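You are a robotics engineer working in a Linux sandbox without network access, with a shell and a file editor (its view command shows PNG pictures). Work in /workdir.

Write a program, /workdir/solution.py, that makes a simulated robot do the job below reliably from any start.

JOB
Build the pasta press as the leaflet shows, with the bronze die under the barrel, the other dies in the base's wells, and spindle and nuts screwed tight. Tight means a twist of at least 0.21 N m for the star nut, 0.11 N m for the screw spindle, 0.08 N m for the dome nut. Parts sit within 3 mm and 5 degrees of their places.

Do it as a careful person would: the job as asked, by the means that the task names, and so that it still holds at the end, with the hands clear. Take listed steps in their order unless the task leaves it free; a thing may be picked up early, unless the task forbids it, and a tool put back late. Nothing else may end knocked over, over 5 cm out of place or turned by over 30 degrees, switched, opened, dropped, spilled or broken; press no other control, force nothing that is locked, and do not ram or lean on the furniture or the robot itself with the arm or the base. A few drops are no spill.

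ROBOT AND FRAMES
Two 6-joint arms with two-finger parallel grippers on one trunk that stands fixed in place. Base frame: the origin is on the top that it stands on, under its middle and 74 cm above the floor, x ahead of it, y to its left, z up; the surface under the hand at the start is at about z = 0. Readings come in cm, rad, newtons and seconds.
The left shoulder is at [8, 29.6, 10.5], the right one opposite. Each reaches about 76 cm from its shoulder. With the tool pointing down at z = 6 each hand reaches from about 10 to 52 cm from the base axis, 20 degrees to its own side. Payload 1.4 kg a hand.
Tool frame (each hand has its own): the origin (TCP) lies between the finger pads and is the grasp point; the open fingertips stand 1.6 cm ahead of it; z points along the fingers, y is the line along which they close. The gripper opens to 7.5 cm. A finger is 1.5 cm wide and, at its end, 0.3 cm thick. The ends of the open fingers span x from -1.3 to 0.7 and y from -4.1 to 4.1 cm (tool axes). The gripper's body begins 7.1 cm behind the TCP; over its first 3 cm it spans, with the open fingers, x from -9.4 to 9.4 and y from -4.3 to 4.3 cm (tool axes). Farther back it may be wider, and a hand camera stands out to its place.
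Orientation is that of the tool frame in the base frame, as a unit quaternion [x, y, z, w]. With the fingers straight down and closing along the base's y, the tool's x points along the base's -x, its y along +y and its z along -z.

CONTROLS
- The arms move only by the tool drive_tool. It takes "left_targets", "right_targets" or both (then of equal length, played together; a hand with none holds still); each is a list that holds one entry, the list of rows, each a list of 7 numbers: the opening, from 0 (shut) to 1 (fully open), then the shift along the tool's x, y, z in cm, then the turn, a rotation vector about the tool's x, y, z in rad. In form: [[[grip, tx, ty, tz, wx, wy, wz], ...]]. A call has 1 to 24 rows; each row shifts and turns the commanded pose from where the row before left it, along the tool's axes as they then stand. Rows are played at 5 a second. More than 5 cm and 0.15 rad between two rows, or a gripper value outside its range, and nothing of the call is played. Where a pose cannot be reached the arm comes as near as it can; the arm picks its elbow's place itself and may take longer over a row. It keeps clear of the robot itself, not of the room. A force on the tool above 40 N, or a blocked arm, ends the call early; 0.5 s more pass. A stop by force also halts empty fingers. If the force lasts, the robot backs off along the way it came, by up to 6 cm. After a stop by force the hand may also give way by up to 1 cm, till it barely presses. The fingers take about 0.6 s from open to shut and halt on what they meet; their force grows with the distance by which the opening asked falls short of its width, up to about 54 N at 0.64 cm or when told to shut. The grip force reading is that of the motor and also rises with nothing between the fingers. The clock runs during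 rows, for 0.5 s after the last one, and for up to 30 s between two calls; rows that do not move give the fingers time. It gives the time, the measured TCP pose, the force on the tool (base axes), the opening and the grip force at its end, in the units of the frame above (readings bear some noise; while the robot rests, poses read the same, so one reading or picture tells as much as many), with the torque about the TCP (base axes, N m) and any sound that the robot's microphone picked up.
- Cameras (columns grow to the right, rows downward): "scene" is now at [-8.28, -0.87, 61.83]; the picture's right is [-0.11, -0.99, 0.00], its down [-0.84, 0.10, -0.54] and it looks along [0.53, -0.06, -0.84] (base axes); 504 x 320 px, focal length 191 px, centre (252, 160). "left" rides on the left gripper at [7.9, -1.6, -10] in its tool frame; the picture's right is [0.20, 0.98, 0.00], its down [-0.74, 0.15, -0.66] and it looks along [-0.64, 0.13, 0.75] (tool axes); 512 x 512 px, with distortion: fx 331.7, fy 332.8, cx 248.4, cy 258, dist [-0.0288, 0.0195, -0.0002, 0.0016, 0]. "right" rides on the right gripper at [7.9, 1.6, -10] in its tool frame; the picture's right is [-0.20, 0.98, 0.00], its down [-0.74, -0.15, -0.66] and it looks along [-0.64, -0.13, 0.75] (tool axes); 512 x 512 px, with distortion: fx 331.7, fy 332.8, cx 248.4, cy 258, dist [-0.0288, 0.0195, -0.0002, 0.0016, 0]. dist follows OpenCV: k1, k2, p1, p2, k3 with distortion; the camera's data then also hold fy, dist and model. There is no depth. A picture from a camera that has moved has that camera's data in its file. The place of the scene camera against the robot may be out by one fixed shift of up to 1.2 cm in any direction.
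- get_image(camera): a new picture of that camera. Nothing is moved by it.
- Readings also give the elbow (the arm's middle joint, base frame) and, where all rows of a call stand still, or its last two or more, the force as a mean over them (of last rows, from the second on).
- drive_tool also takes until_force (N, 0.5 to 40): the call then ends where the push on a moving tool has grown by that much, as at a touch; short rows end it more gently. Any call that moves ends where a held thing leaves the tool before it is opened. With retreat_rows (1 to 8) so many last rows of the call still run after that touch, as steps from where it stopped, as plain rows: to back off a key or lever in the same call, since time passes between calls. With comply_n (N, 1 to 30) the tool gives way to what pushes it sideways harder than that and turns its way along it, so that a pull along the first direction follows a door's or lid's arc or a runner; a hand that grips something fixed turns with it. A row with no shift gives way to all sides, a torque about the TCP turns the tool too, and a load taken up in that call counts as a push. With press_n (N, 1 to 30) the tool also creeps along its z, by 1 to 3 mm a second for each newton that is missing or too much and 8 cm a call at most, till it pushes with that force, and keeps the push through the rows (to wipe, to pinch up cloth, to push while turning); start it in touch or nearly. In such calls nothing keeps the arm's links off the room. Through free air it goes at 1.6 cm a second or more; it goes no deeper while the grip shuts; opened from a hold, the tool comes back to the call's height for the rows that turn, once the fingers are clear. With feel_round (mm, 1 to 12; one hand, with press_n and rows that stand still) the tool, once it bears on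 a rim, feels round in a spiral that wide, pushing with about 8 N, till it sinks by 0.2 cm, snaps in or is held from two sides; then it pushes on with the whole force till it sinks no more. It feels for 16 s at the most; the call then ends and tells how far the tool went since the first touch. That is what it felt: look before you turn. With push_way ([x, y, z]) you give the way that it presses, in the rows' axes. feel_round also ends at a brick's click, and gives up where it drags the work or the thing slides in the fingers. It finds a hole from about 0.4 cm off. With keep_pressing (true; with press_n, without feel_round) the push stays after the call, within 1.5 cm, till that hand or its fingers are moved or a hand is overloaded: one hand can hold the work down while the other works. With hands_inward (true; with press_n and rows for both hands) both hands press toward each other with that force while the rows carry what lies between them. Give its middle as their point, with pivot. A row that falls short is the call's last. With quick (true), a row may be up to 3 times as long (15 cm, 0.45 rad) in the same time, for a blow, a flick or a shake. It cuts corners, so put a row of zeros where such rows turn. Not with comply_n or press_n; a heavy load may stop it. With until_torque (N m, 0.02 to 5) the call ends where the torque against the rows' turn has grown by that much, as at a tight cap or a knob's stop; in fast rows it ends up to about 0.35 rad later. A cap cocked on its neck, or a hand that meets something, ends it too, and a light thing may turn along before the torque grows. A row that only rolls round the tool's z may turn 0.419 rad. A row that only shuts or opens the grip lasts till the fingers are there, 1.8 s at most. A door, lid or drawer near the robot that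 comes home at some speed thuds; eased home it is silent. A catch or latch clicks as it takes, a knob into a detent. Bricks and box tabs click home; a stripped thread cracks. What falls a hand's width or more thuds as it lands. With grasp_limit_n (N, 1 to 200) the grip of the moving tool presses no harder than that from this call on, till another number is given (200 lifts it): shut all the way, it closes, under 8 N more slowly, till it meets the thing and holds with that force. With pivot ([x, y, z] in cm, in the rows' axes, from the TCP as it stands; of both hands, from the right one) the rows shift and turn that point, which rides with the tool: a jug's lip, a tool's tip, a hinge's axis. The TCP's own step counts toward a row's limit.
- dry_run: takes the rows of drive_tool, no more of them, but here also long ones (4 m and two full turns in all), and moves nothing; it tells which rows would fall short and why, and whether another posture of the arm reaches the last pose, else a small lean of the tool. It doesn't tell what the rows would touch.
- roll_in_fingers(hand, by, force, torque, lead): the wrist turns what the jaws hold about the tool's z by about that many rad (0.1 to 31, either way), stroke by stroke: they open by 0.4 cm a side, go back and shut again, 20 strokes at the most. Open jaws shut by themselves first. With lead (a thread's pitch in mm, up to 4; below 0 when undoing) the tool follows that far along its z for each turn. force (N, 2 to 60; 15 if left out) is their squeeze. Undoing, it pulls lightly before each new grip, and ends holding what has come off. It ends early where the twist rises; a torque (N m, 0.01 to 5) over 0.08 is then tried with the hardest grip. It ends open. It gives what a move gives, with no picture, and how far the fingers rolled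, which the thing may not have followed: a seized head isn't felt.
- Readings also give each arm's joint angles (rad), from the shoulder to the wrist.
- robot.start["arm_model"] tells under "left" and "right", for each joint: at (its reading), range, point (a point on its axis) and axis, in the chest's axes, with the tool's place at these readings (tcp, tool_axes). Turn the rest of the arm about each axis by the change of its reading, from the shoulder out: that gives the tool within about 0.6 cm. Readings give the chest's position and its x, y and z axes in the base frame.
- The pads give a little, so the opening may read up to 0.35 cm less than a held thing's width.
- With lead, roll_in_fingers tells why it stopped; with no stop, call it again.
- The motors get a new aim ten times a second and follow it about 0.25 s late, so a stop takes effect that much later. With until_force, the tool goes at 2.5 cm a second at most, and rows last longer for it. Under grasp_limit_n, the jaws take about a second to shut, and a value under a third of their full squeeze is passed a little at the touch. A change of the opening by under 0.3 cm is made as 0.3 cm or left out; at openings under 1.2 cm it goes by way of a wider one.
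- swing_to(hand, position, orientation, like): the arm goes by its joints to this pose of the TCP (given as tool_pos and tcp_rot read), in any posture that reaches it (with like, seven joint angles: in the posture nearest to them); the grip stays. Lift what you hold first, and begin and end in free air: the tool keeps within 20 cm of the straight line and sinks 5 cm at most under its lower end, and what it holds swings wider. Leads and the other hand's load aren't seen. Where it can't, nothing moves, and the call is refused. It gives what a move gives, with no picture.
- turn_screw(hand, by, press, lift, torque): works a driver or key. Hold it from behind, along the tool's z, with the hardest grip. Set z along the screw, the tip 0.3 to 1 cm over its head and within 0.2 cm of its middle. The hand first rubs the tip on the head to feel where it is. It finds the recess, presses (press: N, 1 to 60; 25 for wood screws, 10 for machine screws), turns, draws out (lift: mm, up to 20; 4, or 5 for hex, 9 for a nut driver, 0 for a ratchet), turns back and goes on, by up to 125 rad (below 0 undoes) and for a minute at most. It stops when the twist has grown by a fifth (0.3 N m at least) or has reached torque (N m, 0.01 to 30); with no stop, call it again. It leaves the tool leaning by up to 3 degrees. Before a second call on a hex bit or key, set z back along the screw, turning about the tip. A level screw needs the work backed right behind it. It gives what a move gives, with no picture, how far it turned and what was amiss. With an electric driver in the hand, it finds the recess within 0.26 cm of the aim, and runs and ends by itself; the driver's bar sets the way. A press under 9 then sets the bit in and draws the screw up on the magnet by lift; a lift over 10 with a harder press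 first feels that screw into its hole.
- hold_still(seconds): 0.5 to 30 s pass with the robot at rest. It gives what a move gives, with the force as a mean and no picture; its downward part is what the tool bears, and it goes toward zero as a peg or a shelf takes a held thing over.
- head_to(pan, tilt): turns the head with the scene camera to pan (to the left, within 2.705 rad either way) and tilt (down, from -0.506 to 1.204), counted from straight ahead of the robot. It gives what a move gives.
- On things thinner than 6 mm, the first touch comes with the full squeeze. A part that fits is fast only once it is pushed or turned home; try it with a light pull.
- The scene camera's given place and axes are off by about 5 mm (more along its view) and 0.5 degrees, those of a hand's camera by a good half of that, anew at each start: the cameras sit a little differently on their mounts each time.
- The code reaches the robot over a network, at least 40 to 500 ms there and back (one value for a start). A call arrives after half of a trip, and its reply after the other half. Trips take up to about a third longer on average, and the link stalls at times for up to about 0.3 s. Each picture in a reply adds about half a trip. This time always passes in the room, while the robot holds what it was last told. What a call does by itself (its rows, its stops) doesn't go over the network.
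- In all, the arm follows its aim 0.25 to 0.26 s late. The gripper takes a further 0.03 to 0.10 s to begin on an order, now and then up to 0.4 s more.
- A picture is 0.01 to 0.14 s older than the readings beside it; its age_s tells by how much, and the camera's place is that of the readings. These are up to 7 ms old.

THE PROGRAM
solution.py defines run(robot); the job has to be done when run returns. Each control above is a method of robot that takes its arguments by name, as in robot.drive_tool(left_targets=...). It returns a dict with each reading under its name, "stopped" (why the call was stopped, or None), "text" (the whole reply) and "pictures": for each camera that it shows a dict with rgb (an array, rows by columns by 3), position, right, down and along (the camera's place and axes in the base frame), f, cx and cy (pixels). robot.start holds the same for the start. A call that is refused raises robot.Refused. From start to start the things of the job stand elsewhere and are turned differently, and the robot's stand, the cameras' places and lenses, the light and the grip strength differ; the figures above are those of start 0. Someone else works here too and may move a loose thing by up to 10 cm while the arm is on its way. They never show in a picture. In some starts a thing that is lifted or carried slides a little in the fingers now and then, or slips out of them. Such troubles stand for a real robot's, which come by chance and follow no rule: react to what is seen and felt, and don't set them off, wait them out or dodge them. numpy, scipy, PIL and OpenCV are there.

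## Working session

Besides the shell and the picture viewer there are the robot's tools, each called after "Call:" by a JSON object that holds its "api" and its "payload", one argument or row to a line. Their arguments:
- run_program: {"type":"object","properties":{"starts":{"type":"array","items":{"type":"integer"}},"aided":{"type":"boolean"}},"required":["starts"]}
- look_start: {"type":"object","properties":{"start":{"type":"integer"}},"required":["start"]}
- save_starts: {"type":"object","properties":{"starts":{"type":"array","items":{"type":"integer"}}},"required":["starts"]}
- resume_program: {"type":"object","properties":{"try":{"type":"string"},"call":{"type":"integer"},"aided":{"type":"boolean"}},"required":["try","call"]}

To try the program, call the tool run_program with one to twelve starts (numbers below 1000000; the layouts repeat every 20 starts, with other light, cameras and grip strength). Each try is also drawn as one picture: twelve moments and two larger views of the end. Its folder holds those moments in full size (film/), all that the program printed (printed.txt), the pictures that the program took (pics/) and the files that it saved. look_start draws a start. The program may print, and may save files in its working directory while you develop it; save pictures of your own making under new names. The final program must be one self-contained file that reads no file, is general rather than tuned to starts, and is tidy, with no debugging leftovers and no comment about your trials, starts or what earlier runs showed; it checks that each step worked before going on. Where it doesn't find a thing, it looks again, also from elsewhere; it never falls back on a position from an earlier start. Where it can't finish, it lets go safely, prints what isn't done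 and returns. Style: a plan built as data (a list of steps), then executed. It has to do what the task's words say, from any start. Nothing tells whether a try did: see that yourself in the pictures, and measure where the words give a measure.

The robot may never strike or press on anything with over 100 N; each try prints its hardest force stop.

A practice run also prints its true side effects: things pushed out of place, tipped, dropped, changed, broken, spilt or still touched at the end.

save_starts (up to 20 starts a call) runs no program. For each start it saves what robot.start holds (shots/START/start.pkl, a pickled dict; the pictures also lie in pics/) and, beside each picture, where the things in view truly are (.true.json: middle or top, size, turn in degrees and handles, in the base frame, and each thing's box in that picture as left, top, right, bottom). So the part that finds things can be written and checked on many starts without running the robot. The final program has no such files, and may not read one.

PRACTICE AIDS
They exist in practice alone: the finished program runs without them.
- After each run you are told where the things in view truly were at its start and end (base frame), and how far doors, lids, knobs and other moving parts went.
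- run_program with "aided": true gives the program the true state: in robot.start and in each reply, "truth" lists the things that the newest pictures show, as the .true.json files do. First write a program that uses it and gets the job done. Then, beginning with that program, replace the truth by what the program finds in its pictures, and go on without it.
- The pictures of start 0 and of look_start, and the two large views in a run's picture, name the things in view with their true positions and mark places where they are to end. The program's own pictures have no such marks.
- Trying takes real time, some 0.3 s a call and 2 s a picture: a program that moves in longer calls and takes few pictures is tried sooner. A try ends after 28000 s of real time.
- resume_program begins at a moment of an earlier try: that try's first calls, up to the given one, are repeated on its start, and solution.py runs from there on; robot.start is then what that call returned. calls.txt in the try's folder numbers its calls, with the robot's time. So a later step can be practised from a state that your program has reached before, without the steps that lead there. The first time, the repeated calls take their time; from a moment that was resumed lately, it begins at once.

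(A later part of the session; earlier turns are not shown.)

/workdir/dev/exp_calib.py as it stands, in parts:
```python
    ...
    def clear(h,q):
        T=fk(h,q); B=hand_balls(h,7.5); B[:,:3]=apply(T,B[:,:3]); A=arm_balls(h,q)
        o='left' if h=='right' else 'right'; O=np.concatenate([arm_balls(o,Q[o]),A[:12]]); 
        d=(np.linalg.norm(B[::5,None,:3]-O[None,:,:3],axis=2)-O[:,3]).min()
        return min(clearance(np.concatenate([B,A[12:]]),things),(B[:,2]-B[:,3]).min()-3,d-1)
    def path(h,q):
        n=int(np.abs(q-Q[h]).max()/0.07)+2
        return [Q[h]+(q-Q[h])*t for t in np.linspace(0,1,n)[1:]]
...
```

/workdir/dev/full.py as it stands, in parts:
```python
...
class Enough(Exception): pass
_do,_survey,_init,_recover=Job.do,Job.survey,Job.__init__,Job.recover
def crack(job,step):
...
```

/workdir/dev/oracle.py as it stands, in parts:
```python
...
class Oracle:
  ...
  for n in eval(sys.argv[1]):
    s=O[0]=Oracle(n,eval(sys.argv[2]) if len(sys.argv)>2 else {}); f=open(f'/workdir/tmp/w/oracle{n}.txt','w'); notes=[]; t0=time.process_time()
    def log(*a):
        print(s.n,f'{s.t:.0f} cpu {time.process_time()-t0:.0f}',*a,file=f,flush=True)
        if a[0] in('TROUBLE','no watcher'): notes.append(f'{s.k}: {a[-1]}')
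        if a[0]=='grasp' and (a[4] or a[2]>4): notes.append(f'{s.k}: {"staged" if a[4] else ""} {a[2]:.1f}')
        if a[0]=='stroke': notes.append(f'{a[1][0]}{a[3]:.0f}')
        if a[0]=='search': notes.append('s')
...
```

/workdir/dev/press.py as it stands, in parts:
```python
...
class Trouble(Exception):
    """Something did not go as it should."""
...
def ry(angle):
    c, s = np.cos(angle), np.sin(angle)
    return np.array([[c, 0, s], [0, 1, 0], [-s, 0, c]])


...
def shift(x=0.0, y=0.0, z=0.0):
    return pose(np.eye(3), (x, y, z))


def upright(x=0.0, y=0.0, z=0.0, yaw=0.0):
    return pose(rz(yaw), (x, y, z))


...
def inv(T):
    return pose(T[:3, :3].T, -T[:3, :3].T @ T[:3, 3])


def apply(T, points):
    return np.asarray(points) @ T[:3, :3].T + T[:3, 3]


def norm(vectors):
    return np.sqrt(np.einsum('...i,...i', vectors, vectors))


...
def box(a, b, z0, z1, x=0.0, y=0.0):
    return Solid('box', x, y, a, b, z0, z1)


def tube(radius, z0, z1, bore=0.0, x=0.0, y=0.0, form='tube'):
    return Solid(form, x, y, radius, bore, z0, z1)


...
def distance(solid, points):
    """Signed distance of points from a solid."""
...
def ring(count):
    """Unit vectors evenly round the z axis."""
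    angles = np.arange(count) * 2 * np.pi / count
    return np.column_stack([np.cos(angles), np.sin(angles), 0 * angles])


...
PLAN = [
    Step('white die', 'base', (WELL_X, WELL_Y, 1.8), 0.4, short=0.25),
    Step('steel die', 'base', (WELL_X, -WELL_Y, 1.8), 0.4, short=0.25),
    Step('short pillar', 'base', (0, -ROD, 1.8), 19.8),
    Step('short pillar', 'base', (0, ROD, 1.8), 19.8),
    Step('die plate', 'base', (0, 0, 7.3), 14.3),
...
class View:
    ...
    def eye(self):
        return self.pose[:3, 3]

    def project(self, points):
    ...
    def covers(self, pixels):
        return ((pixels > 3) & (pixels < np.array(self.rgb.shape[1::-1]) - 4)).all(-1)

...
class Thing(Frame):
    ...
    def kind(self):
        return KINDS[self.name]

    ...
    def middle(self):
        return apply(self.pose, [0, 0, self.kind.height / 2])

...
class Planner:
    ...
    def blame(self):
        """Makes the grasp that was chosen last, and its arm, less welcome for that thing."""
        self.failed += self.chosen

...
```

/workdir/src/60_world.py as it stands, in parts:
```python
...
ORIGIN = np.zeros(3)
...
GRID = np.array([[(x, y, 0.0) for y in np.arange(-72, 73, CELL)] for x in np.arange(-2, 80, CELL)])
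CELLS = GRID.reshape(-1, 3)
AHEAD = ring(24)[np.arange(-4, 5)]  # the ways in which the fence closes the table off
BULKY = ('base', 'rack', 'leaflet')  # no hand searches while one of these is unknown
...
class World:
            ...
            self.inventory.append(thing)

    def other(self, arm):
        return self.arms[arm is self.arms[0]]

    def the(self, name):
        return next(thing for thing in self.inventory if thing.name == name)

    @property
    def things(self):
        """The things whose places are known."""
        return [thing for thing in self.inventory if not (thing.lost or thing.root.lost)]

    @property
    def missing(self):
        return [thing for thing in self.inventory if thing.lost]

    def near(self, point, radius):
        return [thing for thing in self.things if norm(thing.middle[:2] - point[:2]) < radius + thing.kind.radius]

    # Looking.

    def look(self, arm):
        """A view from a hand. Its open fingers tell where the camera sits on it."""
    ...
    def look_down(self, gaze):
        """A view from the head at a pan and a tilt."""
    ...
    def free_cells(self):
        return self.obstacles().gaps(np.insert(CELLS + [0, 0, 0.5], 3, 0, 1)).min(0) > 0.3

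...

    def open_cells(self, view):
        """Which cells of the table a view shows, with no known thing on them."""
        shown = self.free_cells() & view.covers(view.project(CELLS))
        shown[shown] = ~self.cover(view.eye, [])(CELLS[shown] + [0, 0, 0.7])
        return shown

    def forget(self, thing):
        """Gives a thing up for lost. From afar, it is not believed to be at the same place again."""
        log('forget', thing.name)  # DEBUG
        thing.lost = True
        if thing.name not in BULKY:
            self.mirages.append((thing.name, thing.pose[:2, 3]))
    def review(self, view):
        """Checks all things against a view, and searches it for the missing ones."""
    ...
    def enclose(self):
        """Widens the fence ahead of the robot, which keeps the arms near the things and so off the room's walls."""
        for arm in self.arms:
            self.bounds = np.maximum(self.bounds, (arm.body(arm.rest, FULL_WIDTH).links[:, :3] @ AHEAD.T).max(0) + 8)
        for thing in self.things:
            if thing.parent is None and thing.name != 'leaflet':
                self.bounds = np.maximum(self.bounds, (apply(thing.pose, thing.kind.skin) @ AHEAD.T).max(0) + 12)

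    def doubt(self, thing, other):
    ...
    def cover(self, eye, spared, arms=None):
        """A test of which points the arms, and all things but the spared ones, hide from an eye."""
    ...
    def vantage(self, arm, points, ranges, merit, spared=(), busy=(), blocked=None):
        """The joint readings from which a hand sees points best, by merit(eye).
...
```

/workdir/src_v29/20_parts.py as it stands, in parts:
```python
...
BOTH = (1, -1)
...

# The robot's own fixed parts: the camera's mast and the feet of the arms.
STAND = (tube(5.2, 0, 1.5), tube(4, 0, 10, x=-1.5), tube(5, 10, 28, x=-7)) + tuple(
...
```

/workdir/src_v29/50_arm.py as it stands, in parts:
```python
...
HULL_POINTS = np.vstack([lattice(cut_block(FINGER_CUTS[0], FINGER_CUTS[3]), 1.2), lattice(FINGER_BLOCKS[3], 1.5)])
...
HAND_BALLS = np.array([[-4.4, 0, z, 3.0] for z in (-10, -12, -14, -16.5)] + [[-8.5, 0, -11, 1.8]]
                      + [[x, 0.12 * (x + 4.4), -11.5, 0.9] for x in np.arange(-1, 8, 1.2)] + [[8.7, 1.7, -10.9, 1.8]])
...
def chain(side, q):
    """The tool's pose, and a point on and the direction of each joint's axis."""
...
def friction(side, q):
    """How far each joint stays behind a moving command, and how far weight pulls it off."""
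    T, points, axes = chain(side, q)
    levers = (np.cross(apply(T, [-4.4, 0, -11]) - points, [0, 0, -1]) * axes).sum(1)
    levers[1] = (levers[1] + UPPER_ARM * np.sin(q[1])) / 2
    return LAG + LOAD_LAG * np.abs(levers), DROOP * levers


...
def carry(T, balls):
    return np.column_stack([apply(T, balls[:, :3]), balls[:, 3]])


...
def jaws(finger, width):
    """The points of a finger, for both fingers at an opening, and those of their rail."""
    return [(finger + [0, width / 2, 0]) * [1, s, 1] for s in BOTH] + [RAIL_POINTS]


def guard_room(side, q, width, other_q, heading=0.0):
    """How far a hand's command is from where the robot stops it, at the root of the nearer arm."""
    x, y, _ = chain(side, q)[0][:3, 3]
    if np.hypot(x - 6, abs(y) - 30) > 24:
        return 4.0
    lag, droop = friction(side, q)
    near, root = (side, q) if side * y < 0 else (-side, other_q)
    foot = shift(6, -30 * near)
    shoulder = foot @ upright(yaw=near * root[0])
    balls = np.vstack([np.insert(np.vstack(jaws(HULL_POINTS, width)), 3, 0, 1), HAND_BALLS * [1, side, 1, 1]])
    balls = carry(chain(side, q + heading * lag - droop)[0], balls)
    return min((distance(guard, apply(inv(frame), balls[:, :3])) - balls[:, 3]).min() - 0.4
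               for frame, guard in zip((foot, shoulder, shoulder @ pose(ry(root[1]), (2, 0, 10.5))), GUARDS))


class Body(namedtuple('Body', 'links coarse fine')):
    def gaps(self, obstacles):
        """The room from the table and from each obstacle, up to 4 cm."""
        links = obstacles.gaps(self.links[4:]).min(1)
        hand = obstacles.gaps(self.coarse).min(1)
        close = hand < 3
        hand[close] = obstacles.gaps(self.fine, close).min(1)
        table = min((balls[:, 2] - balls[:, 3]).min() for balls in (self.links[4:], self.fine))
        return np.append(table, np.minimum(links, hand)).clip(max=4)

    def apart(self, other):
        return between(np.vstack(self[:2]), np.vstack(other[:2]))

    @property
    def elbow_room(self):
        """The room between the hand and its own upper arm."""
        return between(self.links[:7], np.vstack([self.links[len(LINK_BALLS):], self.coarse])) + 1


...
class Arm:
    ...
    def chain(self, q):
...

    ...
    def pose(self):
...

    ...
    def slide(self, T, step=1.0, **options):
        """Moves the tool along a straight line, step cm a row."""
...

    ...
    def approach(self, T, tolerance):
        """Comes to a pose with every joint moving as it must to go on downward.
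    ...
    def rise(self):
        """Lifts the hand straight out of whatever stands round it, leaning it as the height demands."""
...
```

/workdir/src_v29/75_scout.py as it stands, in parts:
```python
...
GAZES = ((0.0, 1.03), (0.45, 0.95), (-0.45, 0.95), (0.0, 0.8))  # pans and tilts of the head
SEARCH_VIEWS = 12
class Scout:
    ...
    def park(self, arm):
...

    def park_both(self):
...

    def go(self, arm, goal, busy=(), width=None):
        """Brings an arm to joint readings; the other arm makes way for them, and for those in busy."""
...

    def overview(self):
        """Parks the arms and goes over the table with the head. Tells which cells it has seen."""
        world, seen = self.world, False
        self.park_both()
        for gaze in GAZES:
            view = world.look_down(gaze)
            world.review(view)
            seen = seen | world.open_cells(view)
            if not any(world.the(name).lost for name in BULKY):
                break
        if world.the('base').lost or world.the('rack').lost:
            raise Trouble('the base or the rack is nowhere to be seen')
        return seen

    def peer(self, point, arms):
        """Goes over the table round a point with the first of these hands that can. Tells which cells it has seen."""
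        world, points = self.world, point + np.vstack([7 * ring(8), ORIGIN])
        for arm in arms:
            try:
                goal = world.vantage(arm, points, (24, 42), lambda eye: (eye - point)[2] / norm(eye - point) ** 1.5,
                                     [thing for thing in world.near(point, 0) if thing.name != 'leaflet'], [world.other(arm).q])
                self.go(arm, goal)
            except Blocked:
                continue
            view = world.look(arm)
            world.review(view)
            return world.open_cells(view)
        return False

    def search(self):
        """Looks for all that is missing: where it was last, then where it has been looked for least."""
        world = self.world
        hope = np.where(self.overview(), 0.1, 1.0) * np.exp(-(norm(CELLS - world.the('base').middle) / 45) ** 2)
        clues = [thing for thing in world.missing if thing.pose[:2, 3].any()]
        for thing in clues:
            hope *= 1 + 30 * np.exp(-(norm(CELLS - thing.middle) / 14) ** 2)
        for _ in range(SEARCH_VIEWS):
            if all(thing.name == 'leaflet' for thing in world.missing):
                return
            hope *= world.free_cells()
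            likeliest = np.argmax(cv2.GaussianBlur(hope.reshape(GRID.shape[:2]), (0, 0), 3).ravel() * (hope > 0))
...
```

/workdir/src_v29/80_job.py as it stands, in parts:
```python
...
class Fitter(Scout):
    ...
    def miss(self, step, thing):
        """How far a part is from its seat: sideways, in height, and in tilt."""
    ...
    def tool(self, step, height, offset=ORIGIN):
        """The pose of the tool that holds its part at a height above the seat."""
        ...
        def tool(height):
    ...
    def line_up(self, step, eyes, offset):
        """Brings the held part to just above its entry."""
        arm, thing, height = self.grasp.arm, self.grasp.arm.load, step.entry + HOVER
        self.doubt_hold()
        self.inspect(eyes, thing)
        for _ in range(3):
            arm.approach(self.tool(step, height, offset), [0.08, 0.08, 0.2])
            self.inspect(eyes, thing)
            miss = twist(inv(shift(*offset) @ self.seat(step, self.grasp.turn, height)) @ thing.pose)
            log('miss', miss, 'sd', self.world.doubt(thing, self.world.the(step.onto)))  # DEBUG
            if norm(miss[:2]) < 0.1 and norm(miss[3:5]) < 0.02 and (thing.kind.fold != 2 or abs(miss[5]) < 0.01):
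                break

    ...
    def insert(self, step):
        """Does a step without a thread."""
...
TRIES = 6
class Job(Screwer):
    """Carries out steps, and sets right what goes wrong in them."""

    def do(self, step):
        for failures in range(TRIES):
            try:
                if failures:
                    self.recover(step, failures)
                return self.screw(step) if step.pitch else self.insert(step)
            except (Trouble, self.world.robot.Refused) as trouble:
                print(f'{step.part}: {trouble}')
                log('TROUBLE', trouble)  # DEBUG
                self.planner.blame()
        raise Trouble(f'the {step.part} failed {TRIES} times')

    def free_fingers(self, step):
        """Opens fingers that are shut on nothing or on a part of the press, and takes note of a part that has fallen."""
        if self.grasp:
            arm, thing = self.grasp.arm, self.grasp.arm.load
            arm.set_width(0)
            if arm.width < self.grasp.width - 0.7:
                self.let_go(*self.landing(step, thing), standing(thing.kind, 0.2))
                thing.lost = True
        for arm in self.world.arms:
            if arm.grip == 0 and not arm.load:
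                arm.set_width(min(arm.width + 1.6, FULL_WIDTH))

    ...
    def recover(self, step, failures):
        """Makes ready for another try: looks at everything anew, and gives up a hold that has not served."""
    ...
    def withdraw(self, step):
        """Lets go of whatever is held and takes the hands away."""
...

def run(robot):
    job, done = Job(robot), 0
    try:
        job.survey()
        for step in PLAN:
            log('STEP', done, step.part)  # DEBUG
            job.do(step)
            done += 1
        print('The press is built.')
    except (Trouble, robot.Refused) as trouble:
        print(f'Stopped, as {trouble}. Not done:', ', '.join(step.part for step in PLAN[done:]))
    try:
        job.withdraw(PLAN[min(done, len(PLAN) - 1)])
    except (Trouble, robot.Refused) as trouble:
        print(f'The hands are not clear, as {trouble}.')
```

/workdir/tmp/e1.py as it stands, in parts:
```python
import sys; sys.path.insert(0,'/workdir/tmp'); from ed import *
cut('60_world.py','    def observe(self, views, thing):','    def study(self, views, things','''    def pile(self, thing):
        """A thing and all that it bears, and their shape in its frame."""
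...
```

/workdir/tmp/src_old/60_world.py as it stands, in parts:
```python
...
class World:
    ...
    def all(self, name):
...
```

```bash
cd /workdir; cat tmp/w/b6.txt | cut -c1-200; cat > tmp/e2.py <<'E'
import sys; sys.path.insert(0,'/workdir/tmp'); from ed import *
cut('20_parts.py',"# The robot's own fixed parts",None,'''# The robot's own fixed parts: the camera's mast, which leans back, and the feet of the arms.
MAST = (tube(5, 0, 4), tube(2.8, 0, 10), tube(2.6, 10, 19, x=-1.6), tube(3.2, 19, 28, x=-4.5), tube(6, 28, 55, x=-8))
STAND = MAST[:4] + tuple(solid for s in BOTH for solid in (
    box(3.7, 10.1, 0, 0.6, 6, s * 30), box(3.7, 3.7, 0, 7, 6, s * 30), tube(4.8, 7, 14, x=6, y=s * 30)))
# The robot keeps the hands off the mast, and out of these boxes round an arm's foot, shoulder and upper arm.
GUARDS = (box(3.5, 10.1, 0, 6.5), box(3.1, 5.35, 6, 11, x=-0.3), box(3.3, 3.3, -3.3, 29))
''')
cut('50_arm.py','def guard_room(','class Body(','''def guard_room(side, q, width, other_q, heading=0.0):
    """How far a hand's command is from where the robot stops it, at the mast or at the root of the nearer arm."""
    x, y, _ = chain(side, q)[0][:3, 3]
    guards = [(np.eye(4), solid) for solid in MAST if np.hypot(x, y) < 23]
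    if np.hypot(x - 6, abs(y) - 30) < 24:
        near, root = (side, q) if side * y < 0 else (-side, other_q)
        foot = shift(6, -30 * near)
        shoulder = foot @ upright(yaw=near * root[0])
        guards += zip((foot, shoulder, shoulder @ pose(ry(root[1]), (2, 0, 10.5))), GUARDS)
    if not guards:
        return 4.0
    lag, droop = friction(side, q)
    balls = np.vstack([np.insert(np.vstack(jaws(HULL_POINTS, width)), 3, 0, 1), HAND_BALLS * [1, side, 1, 1]])
    balls = carry(chain(side, q + heading * lag - droop)[0], balls)
    return min((distance(guard, apply(inv(frame), balls[:, :3])) - balls[:, 3]).min() - 0.4 for frame, guard in guards)


''')
cut('75_scout.py','    def overview(self):',None,'''    def overview(self):
        """Parks the arms and goes over the table with the head. Tells which cells it has seen."""
        world, seen = self.world, False
        self.park_both()
        for gaze in GAZES:
            view = world.look_down(gaze)
            world.review(view)
            seen = seen | world.seen_cells(view)
            if not any(world.the(name).lost for name in BULKY):
                break
        if world.the('base').lost or world.the('rack').lost:
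            raise Trouble('the base or the rack is nowhere to be seen')
        return seen

    def peer(self, point, arms):
        """Goes over the table round a point with the first of these hands that can. Tells which cells it has seen."""
        world, points = self.world, point + np.vstack([7 * ring(8), ORIGIN])
        spared = [thing for thing in world.near(point, 0) if thing.name != 'leaflet']
        for arm in arms:
            with suppress(Blocked):
                self.go(arm, world.vantage(arm, points, (24, 42), lambda eye: (eye - point)[2] / norm(eye - point) ** 1.5,
                                           spared, [world.other(arm).q]))
                view = world.look(arm)
                world.review(view)
                return world.seen_cells(view)
        return False

    def search(self):
        """Looks for all that is missing: where it was last, then near the other things where it has looked least."""
        world = self.world
        hope = np.where(self.overview(), 0.1, 1.0)
        hope *= np.max([np.exp(-((norm(CELLS - thing.middle) - thing.kind.radius) / 15) ** 2) for thing in world.loose], 0)
        clues = [thing for thing in world.missing if thing.pose[:2, 3].any()]
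        for thing in clues:
            hope *= 1 + 30 * np.exp(-(norm(CELLS - thing.middle) / 14) ** 2)
        for _ in range(SEARCH_VIEWS):
            if all(thing.name == 'leaflet' for thing in world.missing):
                return
            hope *= world.free_cells()
            odds = (cv2.GaussianBlur(hope.reshape(GRID.shape[:2]), (0, 0), 2).ravel() * (hope > 0)) ** 4
            point = clues.pop().middle if clues else world.random.choice(CELLS, p=odds / odds.sum())
            log('search', [thing.name for thing in world.missing], point)  # DEBUG
            seen = self.peer(point, sorted(world.arms, key=lambda arm: norm(arm.foot[:3, 3] - point)))
            hope *= np.where(seen, 0.1, 1.0) * np.where(norm(CELLS - point) < 7, 0.4, 1.0)

    def survey(self):
        """Finds the things. Looking at some of them from each hand also tells the errors of that arm."""
        world = self.world
        self.overview()
        for arm in world.arms:
            outermost = min(world.loose, key=lambda thing: arm.side * thing.middle[1])
            for point in np.linspace(outermost.pose[:3, 3], world.the('base').pose[:3, 3], 3):
                self.peer(point, [arm])
            self.park(arm)
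        if world.missing:
            self.search()
''')
sub('60_world.py','''    @property
    def missing(self):''','''    @property
    def loose(self):
        """Those of them that stand on the table, save the leaflet."""
        return [thing for thing in self.things if thing.parent is None and thing.name != 'leaflet']

    @property
    def missing(self):''','''    def open_cells(self, view):
        """Which cells of the table a view shows, with no known thing on them."""
        shown = self.free_cells() & view.covers(view.project(CELLS))
        shown[shown] = ~self.cover(view.eye, [])(CELLS[shown] + [0, 0, 0.7])
        return shown
''','''    def open_cells(self, view):
        """Which cells of the table a view shows, with no known thing on them."""
        shown = self.free_cells() & view.covers(view.project(CELLS))
        shown[shown] = ~self.cover(view.eye, [])(CELLS[shown] + [0, 0, 0.7])
        return shown

    def seen_cells(self, view):
        """Those of them on which a small thing would show as a whole."""
        known = (self.open_cells(view) | ~self.free_cells()).reshape(GRID.shape[:2])
        return cv2.erode(known.astype(np.uint8), None).ravel() > 0
''','''        for thing in self.things:
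            if thing.parent is None and thing.name != 'leaflet':
                self.bounds = np.maximum(self.bounds, (apply(thing.pose, thing.kind.skin) @ AHEAD.T).max(0) + 12)
''','''        for thing in self.loose:
            self.bounds = np.maximum(self.bounds, (apply(thing.pose, thing.kind.skin) @ AHEAD.T).max(0) + 12)
''')
sub('80_job.py','''        for _ in range(3):
            arm.approach(self.tool(step, height, offset), [0.08, 0.08, 0.2])
''','''        for _ in range(3):
            if self.miss(step, thing)[2] > 0.04:
                arm.slide(self.tool(step, height + 1, offset), step=0.5)
            arm.approach(self.tool(step, height, offset), [0.08, 0.08, 0.2])
''')
cut('80_job.py','    def do(self, step):','    def free_fingers(','''    def persist(self, task, action, remedy=lambda failures: None):
        """Does something, and after each failure a remedy and the same again."""
        for failures in range(TRIES):
            try:
                if failures:
                    remedy(failures)
                return action()
            except (Trouble, self.world.robot.Refused) as trouble:
                print(f'{task}: {trouble}')
                log('TROUBLE', trouble)  # DEBUG
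                self.planner.blame()
        raise Trouble(f'{task} failed {TRIES} times')

    def begin(self):
        for arm in self.world.arms:
            with suppress(Halted):
                arm.rise()
        self.persist('finding the parts', self.survey)

    def do(self, step):
        action = self.screw if step.pitch else self.insert
        self.persist(f'fitting the {step.part}', lambda: action(step), lambda failures: self.recover(step, failures))

''')
cut('80_job.py','def run(robot):',None,'''def run(robot):
    job, done = Job(robot), 0
    try:
        job.begin()
        for step in PLAN:
            log('STEP', done, step.part)  # DEBUG
            job.do(step)
            done += 1
        print('The press is built.')
    except Trouble as trouble:
        print(f'Stopped, as {trouble}. Not done:', ', '.join(step.part for step in PLAN[done:]))
    try:
        job.persist('taking the hands away', lambda: job.withdraw(PLAN[min(done, len(PLAN) - 1)]))
    except Trouble:
        print('The hands are not clear.')
''')
E
python3 tmp/e2.py && sed -i 's/Job.survey/Job.begin/g' dev/full.py && python3 build.py full && python3 dev/oracle.py "[9,17]"; grep -n "search\|TROUBLE\|found\|forget" tmp/w/oracle9.txt | head -30
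```

```text
143 22 white die [ 0.5  0.  -0.1] 0.77 0.79 | [0.3 0.1 0.8] 0.74 0.81 | [ 1.  -0.1 -0.2] 0.73 0.81 | [ 1.  -0.5  0.5] 0.74 0.79
143 55 steel die [ 1.3 -0.2  1.2] 0.80 0.79 | [ 0.8 -0.1  0.5] 0.79 0.78 | [ 1.1 -0.3  0.7] 0.80 0.77 | [ 0.6 -0.8 -0.1] 0.77 0.79
143 88 short pillar [ 0.6  0.9 -1.6] 0.88 0.79 | [ 1.4  0.6 -1.7] 0.97 0.79 | [ 0.6  0.9 -1.4] 1.00 0.80
143 116 short pillar [ 0.2 -0.7  0.6] 0.87 0.83 | [ 0.6 -0.3  0.9] 0.91 0.86 | [ 1.3 -0.1 -1.3] 0.95 0.86
143 143 die plate [-0.1 -0.5  2.2] 0.93 0.88 | [ 0.4 -0.1  0.1] 0.94 0.88 | [0.3 0.  0.4] 0.95 0.89 | [ 0.1 -0.1  0.7] 0.95 0.90
143 177 bronze die [1.  0.3 0.8] 0.86 0.78 | [-0.  -0.3  0.2] 0.86 0.78 | [ 0.7 -0.6  0.6] 0.86 0.77 | [ 0.4 -0.4  0.6] 0.82 0.78
143 208 barrel [-0.5 -1.7  1.5] 0.76 0.85 | [-0.1 -1.   0.7] 0.79 0.85 | [ 0.7 -0.5  0.4] 0.77 0.84 | [ 0.7 -0.3  0.4] 0.76 0.84
143 248 piston [-0.2 -0.5  1.6] 0.92 0.80 | [0.4 0.6 1.9] 0.94 0.80 | [ 0.4 -0.3  2.3] 0.93 0.81 | [ 0.4 -0.9  1.3] 0.92 0.80
long pillar: the left arm stopped in row 14 (left hand): the force on the tool changed by as much as was asked; the commanded pose now lies on the row's line, as far along as the tool got
143 284 long pillar [ 0.4  1.6 -1.1] 0.72 0.78 | [ 2.7 -0.  -0.2] 0.76 0.78 | [ 0.   0.5 -0.6] 0.72 0.79 | [ 0.5  1.1 -0.6] 1.00 0.80
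   ! KeyError('left')
143 352 long pillar [0.4 0.5 1. ] 0.84 0.76 | [0.2 0.6 1.4] 0.90 0.76 | [ 0.5 -0.1  1.3] 0.88 0.77
143 379 crosshead [ 0.6 -0.4  2. ] 0.91 0.86 | [ 0.8 -0.2  0.7] 0.89 0.86 | [ 0.3 -0.   0.5] 0.92 0.85 | [ 0.1 -0.3  0.7] 0.88 0.85
143 410 washer [ 1.   0.1 -0.5] 0.80 0.81 | [ 1.5 -0.5 -0.7] 0.81 0.80 | [ 1.  -0.7 -0.5] 0.82 0.80
143 437 washer [-0.4 -0.   0.2] 0.87 0.81 | [ 0.1 -0.   0.2] 0.87 0.81 | [-0.2 -0.5  0.3] 0.89 0.81
143 463 star nut [ 0.5 -0.8  0.1] 0.85 0.78 | [ 0.3 -0.3 -0.2] 0.86 0.77 | [ 0.1 -0.7  0.3] 0.88 0.79
white die: the fingers missed the white die
out of step at 38
short pillar: the fingers missed the short pillar
out of step at 67
166 83 die plate [-0.6 -0.5  8.1] 0.91 0.89 | [0.3 0.  7.3] 0.84 0.84 | [0.5 0.2 6.7] 0.83 0.87 | [0.2 0.2 7.8] 0.84 0.88
bronze die: no free way for the left arm
out of step at 122
166 151 long pillar [-0.1 -0.1 -0.2] 0.75 0.86 | [ 0.3 -0.2  0.2] 0.79 0.85 | [ 0.3 -0.9  0.4] 0.80 0.85 | [ 0.8 -0.7 -0.3] 0.78 0.87
crosshead: the crosshead is not where it should be
crosshead: the crosshead is missing
166 183 crosshead [1.2 0.4 0.7] 0.83 0.85 | [ 1.1  0.5 -0.7] 0.91 0.84 | [0.5 0.7 1.2] 0.86 0.83
166 216 washer [ 2.   0.1 -0.3] 0.78 0.87 | [ 1.5 -0.3 -0. ] 0.76 0.87 | [ 1.8  0.1 -0.7] 0.78 0.86
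166 243 washer [0.3 0.4 0.2] 0.85 0.89 | [ 0.7 -0.  -0.1] 0.84 0.88 | [0.3 0.  0.6] 0.87 0.88
166 268 star nut [0.05, -6.09] 0.86 0.83 | [-0.37, -6.18] 0.87 0.83 | [-0.34, -6.32] 0.88 0.83 | [-0.51, -6.18] 0.87 0.84
out of step at 362
mean mm 0.8469872196646666 max 2.7046972795337245 cpu 172.475487403
9 sim 1799 (gripped 210) calls 880 pics 214 cpu 67 ['s', '0: no watcher', '4: no watcher', '5:  4.9', '10: staged 0.5', 'l108', '14: staged 1.0', 'l96', 'l102', '17: staged 1.7', 'l96'] {} [np.float64(0.36), np.float64(0.37), np.float64(0.44), np.float64(0.33)]
17 sim 1673 (gripped 204) calls 827 pics 215 cpu 63 ['5:  4.9', 'r126', '14: staged 1.0', 'l108', 'l114', '17: staged 5.3', 'l108'] {} [np.float64(0.36), np.float64(0.36), np.float64(0.32), np.float64(0.52)]
4:6 16 cpu 0 found leaflet 0.9 [41.89 -6.72] 0.11451435659589294
6:6 16 cpu 0 found base 0.9 [26.85 13.48] -0.17453292519943295
8:6 16 cpu 0 found rack 0.9 [36.1  36.25] -0.08344325540954528
10:6 16 cpu 0 found die plate 0.9 [12.9 -5.9] 0.03490658503988659
12:6 16 cpu 0 found crosshead 0.9 [19.  36.2] -0.13962634015954636
14:6 16 cpu 0 found wheel 0.9 [ 30.3 -30.8] -0.15707963267948966
16:6 16 cpu 0 found barrel 0.9 [ 33.  -17.4] 0.3141592653589793
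18:6 16 cpu 1 found piston 0.9 [ 15.9 -17.8] -0.03490658503988659
20:6 16 cpu 1 found white die 0.9 [23.4 -9. ] 0.2792526803190927
22:6 16 cpu 1 found steel die 0.9 [29.3 56. ] -0.24434609527920614
24:6 16 cpu 1 found bronze die 0.9 [31.1 -0.1] -0.017453292519943295
26:6 16 cpu 1 found dome nut 0.9 [ 16.66 -30.99] -0.8682560690574477
34:21 60 cpu 5 search ['star nut', 'star nut'] [ 8. 46.  0.]
37:23 64 cpu 6 found star nut 0.9 [14.1 48.4] -0.24434609527920614
39:23 64 cpu 6 found star nut 0.9 [ 7.1 44.9] -0.43633231299858244
```

```bash
cd /workdir && cat dev/cfg.json && cat dev/full.py && wc -l src/*.py
```

```text
{"limit": 3400, "patience": 3, "layouts": {"17": {"skip": [0, 1, 5, 6, 7, 11, 12, 13, 14], "crack": 17}, "9": {"skip": [0, 1, 5, 6, 7, 11, 12, 13, 14]}, "3": {"until": 14}, "6": {"skip": [0, 1, 5, 6, 7], "until": 15}}}"""the whole program with logs; cfg: resume [run, call], until, skip, limit (real s), fix (code)"""
from rig import *
class Enough(Exception): pass
_do,_survey,_init,_recover=Job.do,Job.begin,Job.__init__,Job.recover
def crack(job,step):
    thing=job.world.the(step.part); stroke=job.planner.stroke(thing,job.seat(step),(0,step.short),None); arm=stroke.arm
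    busy=job.arc(step,stroke,0,stroke.start-np.linspace(0,stroke.size,6)); job.go(arm,busy[0],busy,stroke.opening)
    job.swing_back(step,stroke,0); arm.follow([arm.goal],[0.0])
    for turn in np.arange(0.04,min(stroke.size,1.1),0.04):
        arm.follow(job.arc(step,stroke,0,[stroke.start-turn]*2)); log('   crack',np.degrees(turn),np.degrees(job.turned(step,stroke)),job.twist_felt(step,arm),arm.width,[t['yaw'] for t in R[0].truth if t['name']=='dome nut'])
    arm.set_width(stroke.opening); job.world.back_off(arm)
def run(robot):
    rob,old,first,cfg=begin(robot); count=[-1]
    if 'layouts' in cfg:
        far=lambda n:sum(min([norm(T[:2,3]-tpose(t)[:2,3]) for name,T in pickle.load(open(f'/workdir/dev/layouts/full{n}.pkl','rb')) if name==NAME.get(t['name'],t['name'])],default=0) for t in robot.start['truth'])
        n=min(range(20),key=far); print('layout',n); cfg.update(cfg['layouts'].get(str(n),{}))
    def init(j,r):
        if old: j.__dict__.update(old.__dict__)
        else: _init(j,r)
        rob.job=j
    def survey(j):
        if not old: _survey(j); save(j,0)
        job=j; exec(cfg.get('fix',''))
    def do(j,step):
        count[0]+=1; k=count[0]
        if k<(first or 0) or k in cfg.get('skip',[]): return
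        if k>=cfg.get('until',99) or time.time()-rob.t0>cfg.get('limit',1e9): raise Enough
        _do(j,step)
        near=(inv(j.world.the('base').pose)@j.seat(step))[:3,3]; got=true_place(rob,step.part,near)
        if got: log('TRUE',step.part,got[0],'tilt',got[1],'wanted',near)
        save(j,k+1)
        if k==cfg.get('crack'): crack(j,step)
    def recover(j,step,failures):
        save(j,count[0])
        if failures>cfg.get('patience',9) or time.time()-rob.t0>cfg.get('limit',1e9): raise Enough
        _recover(j,step,failures)
    Job.__init__,Job.begin,Job.do,Job.recover=init,survey,do,recover
    try: press.run(rob)
    except Enough: print('enough at',count[0])
    except Exception: log(traceback.format_exc()[-1200:]); print('CRASH at',count[0],traceback.format_exc()[-200:])
    print('real',round(time.time()-rob.t0),'cpu',round(time.process_time()))
   220 src/10_geometry.py
   114 src/20_parts.py
    45 src/25_plan.py
   291 src/30_vision.py
   108 src/40_belief.py
   385 src/50_arm.py
   421 src/60_world.py
   171 src/70_planner.py
   107 src/75_scout.py
   447 src/80_job.py
  2309 total
```

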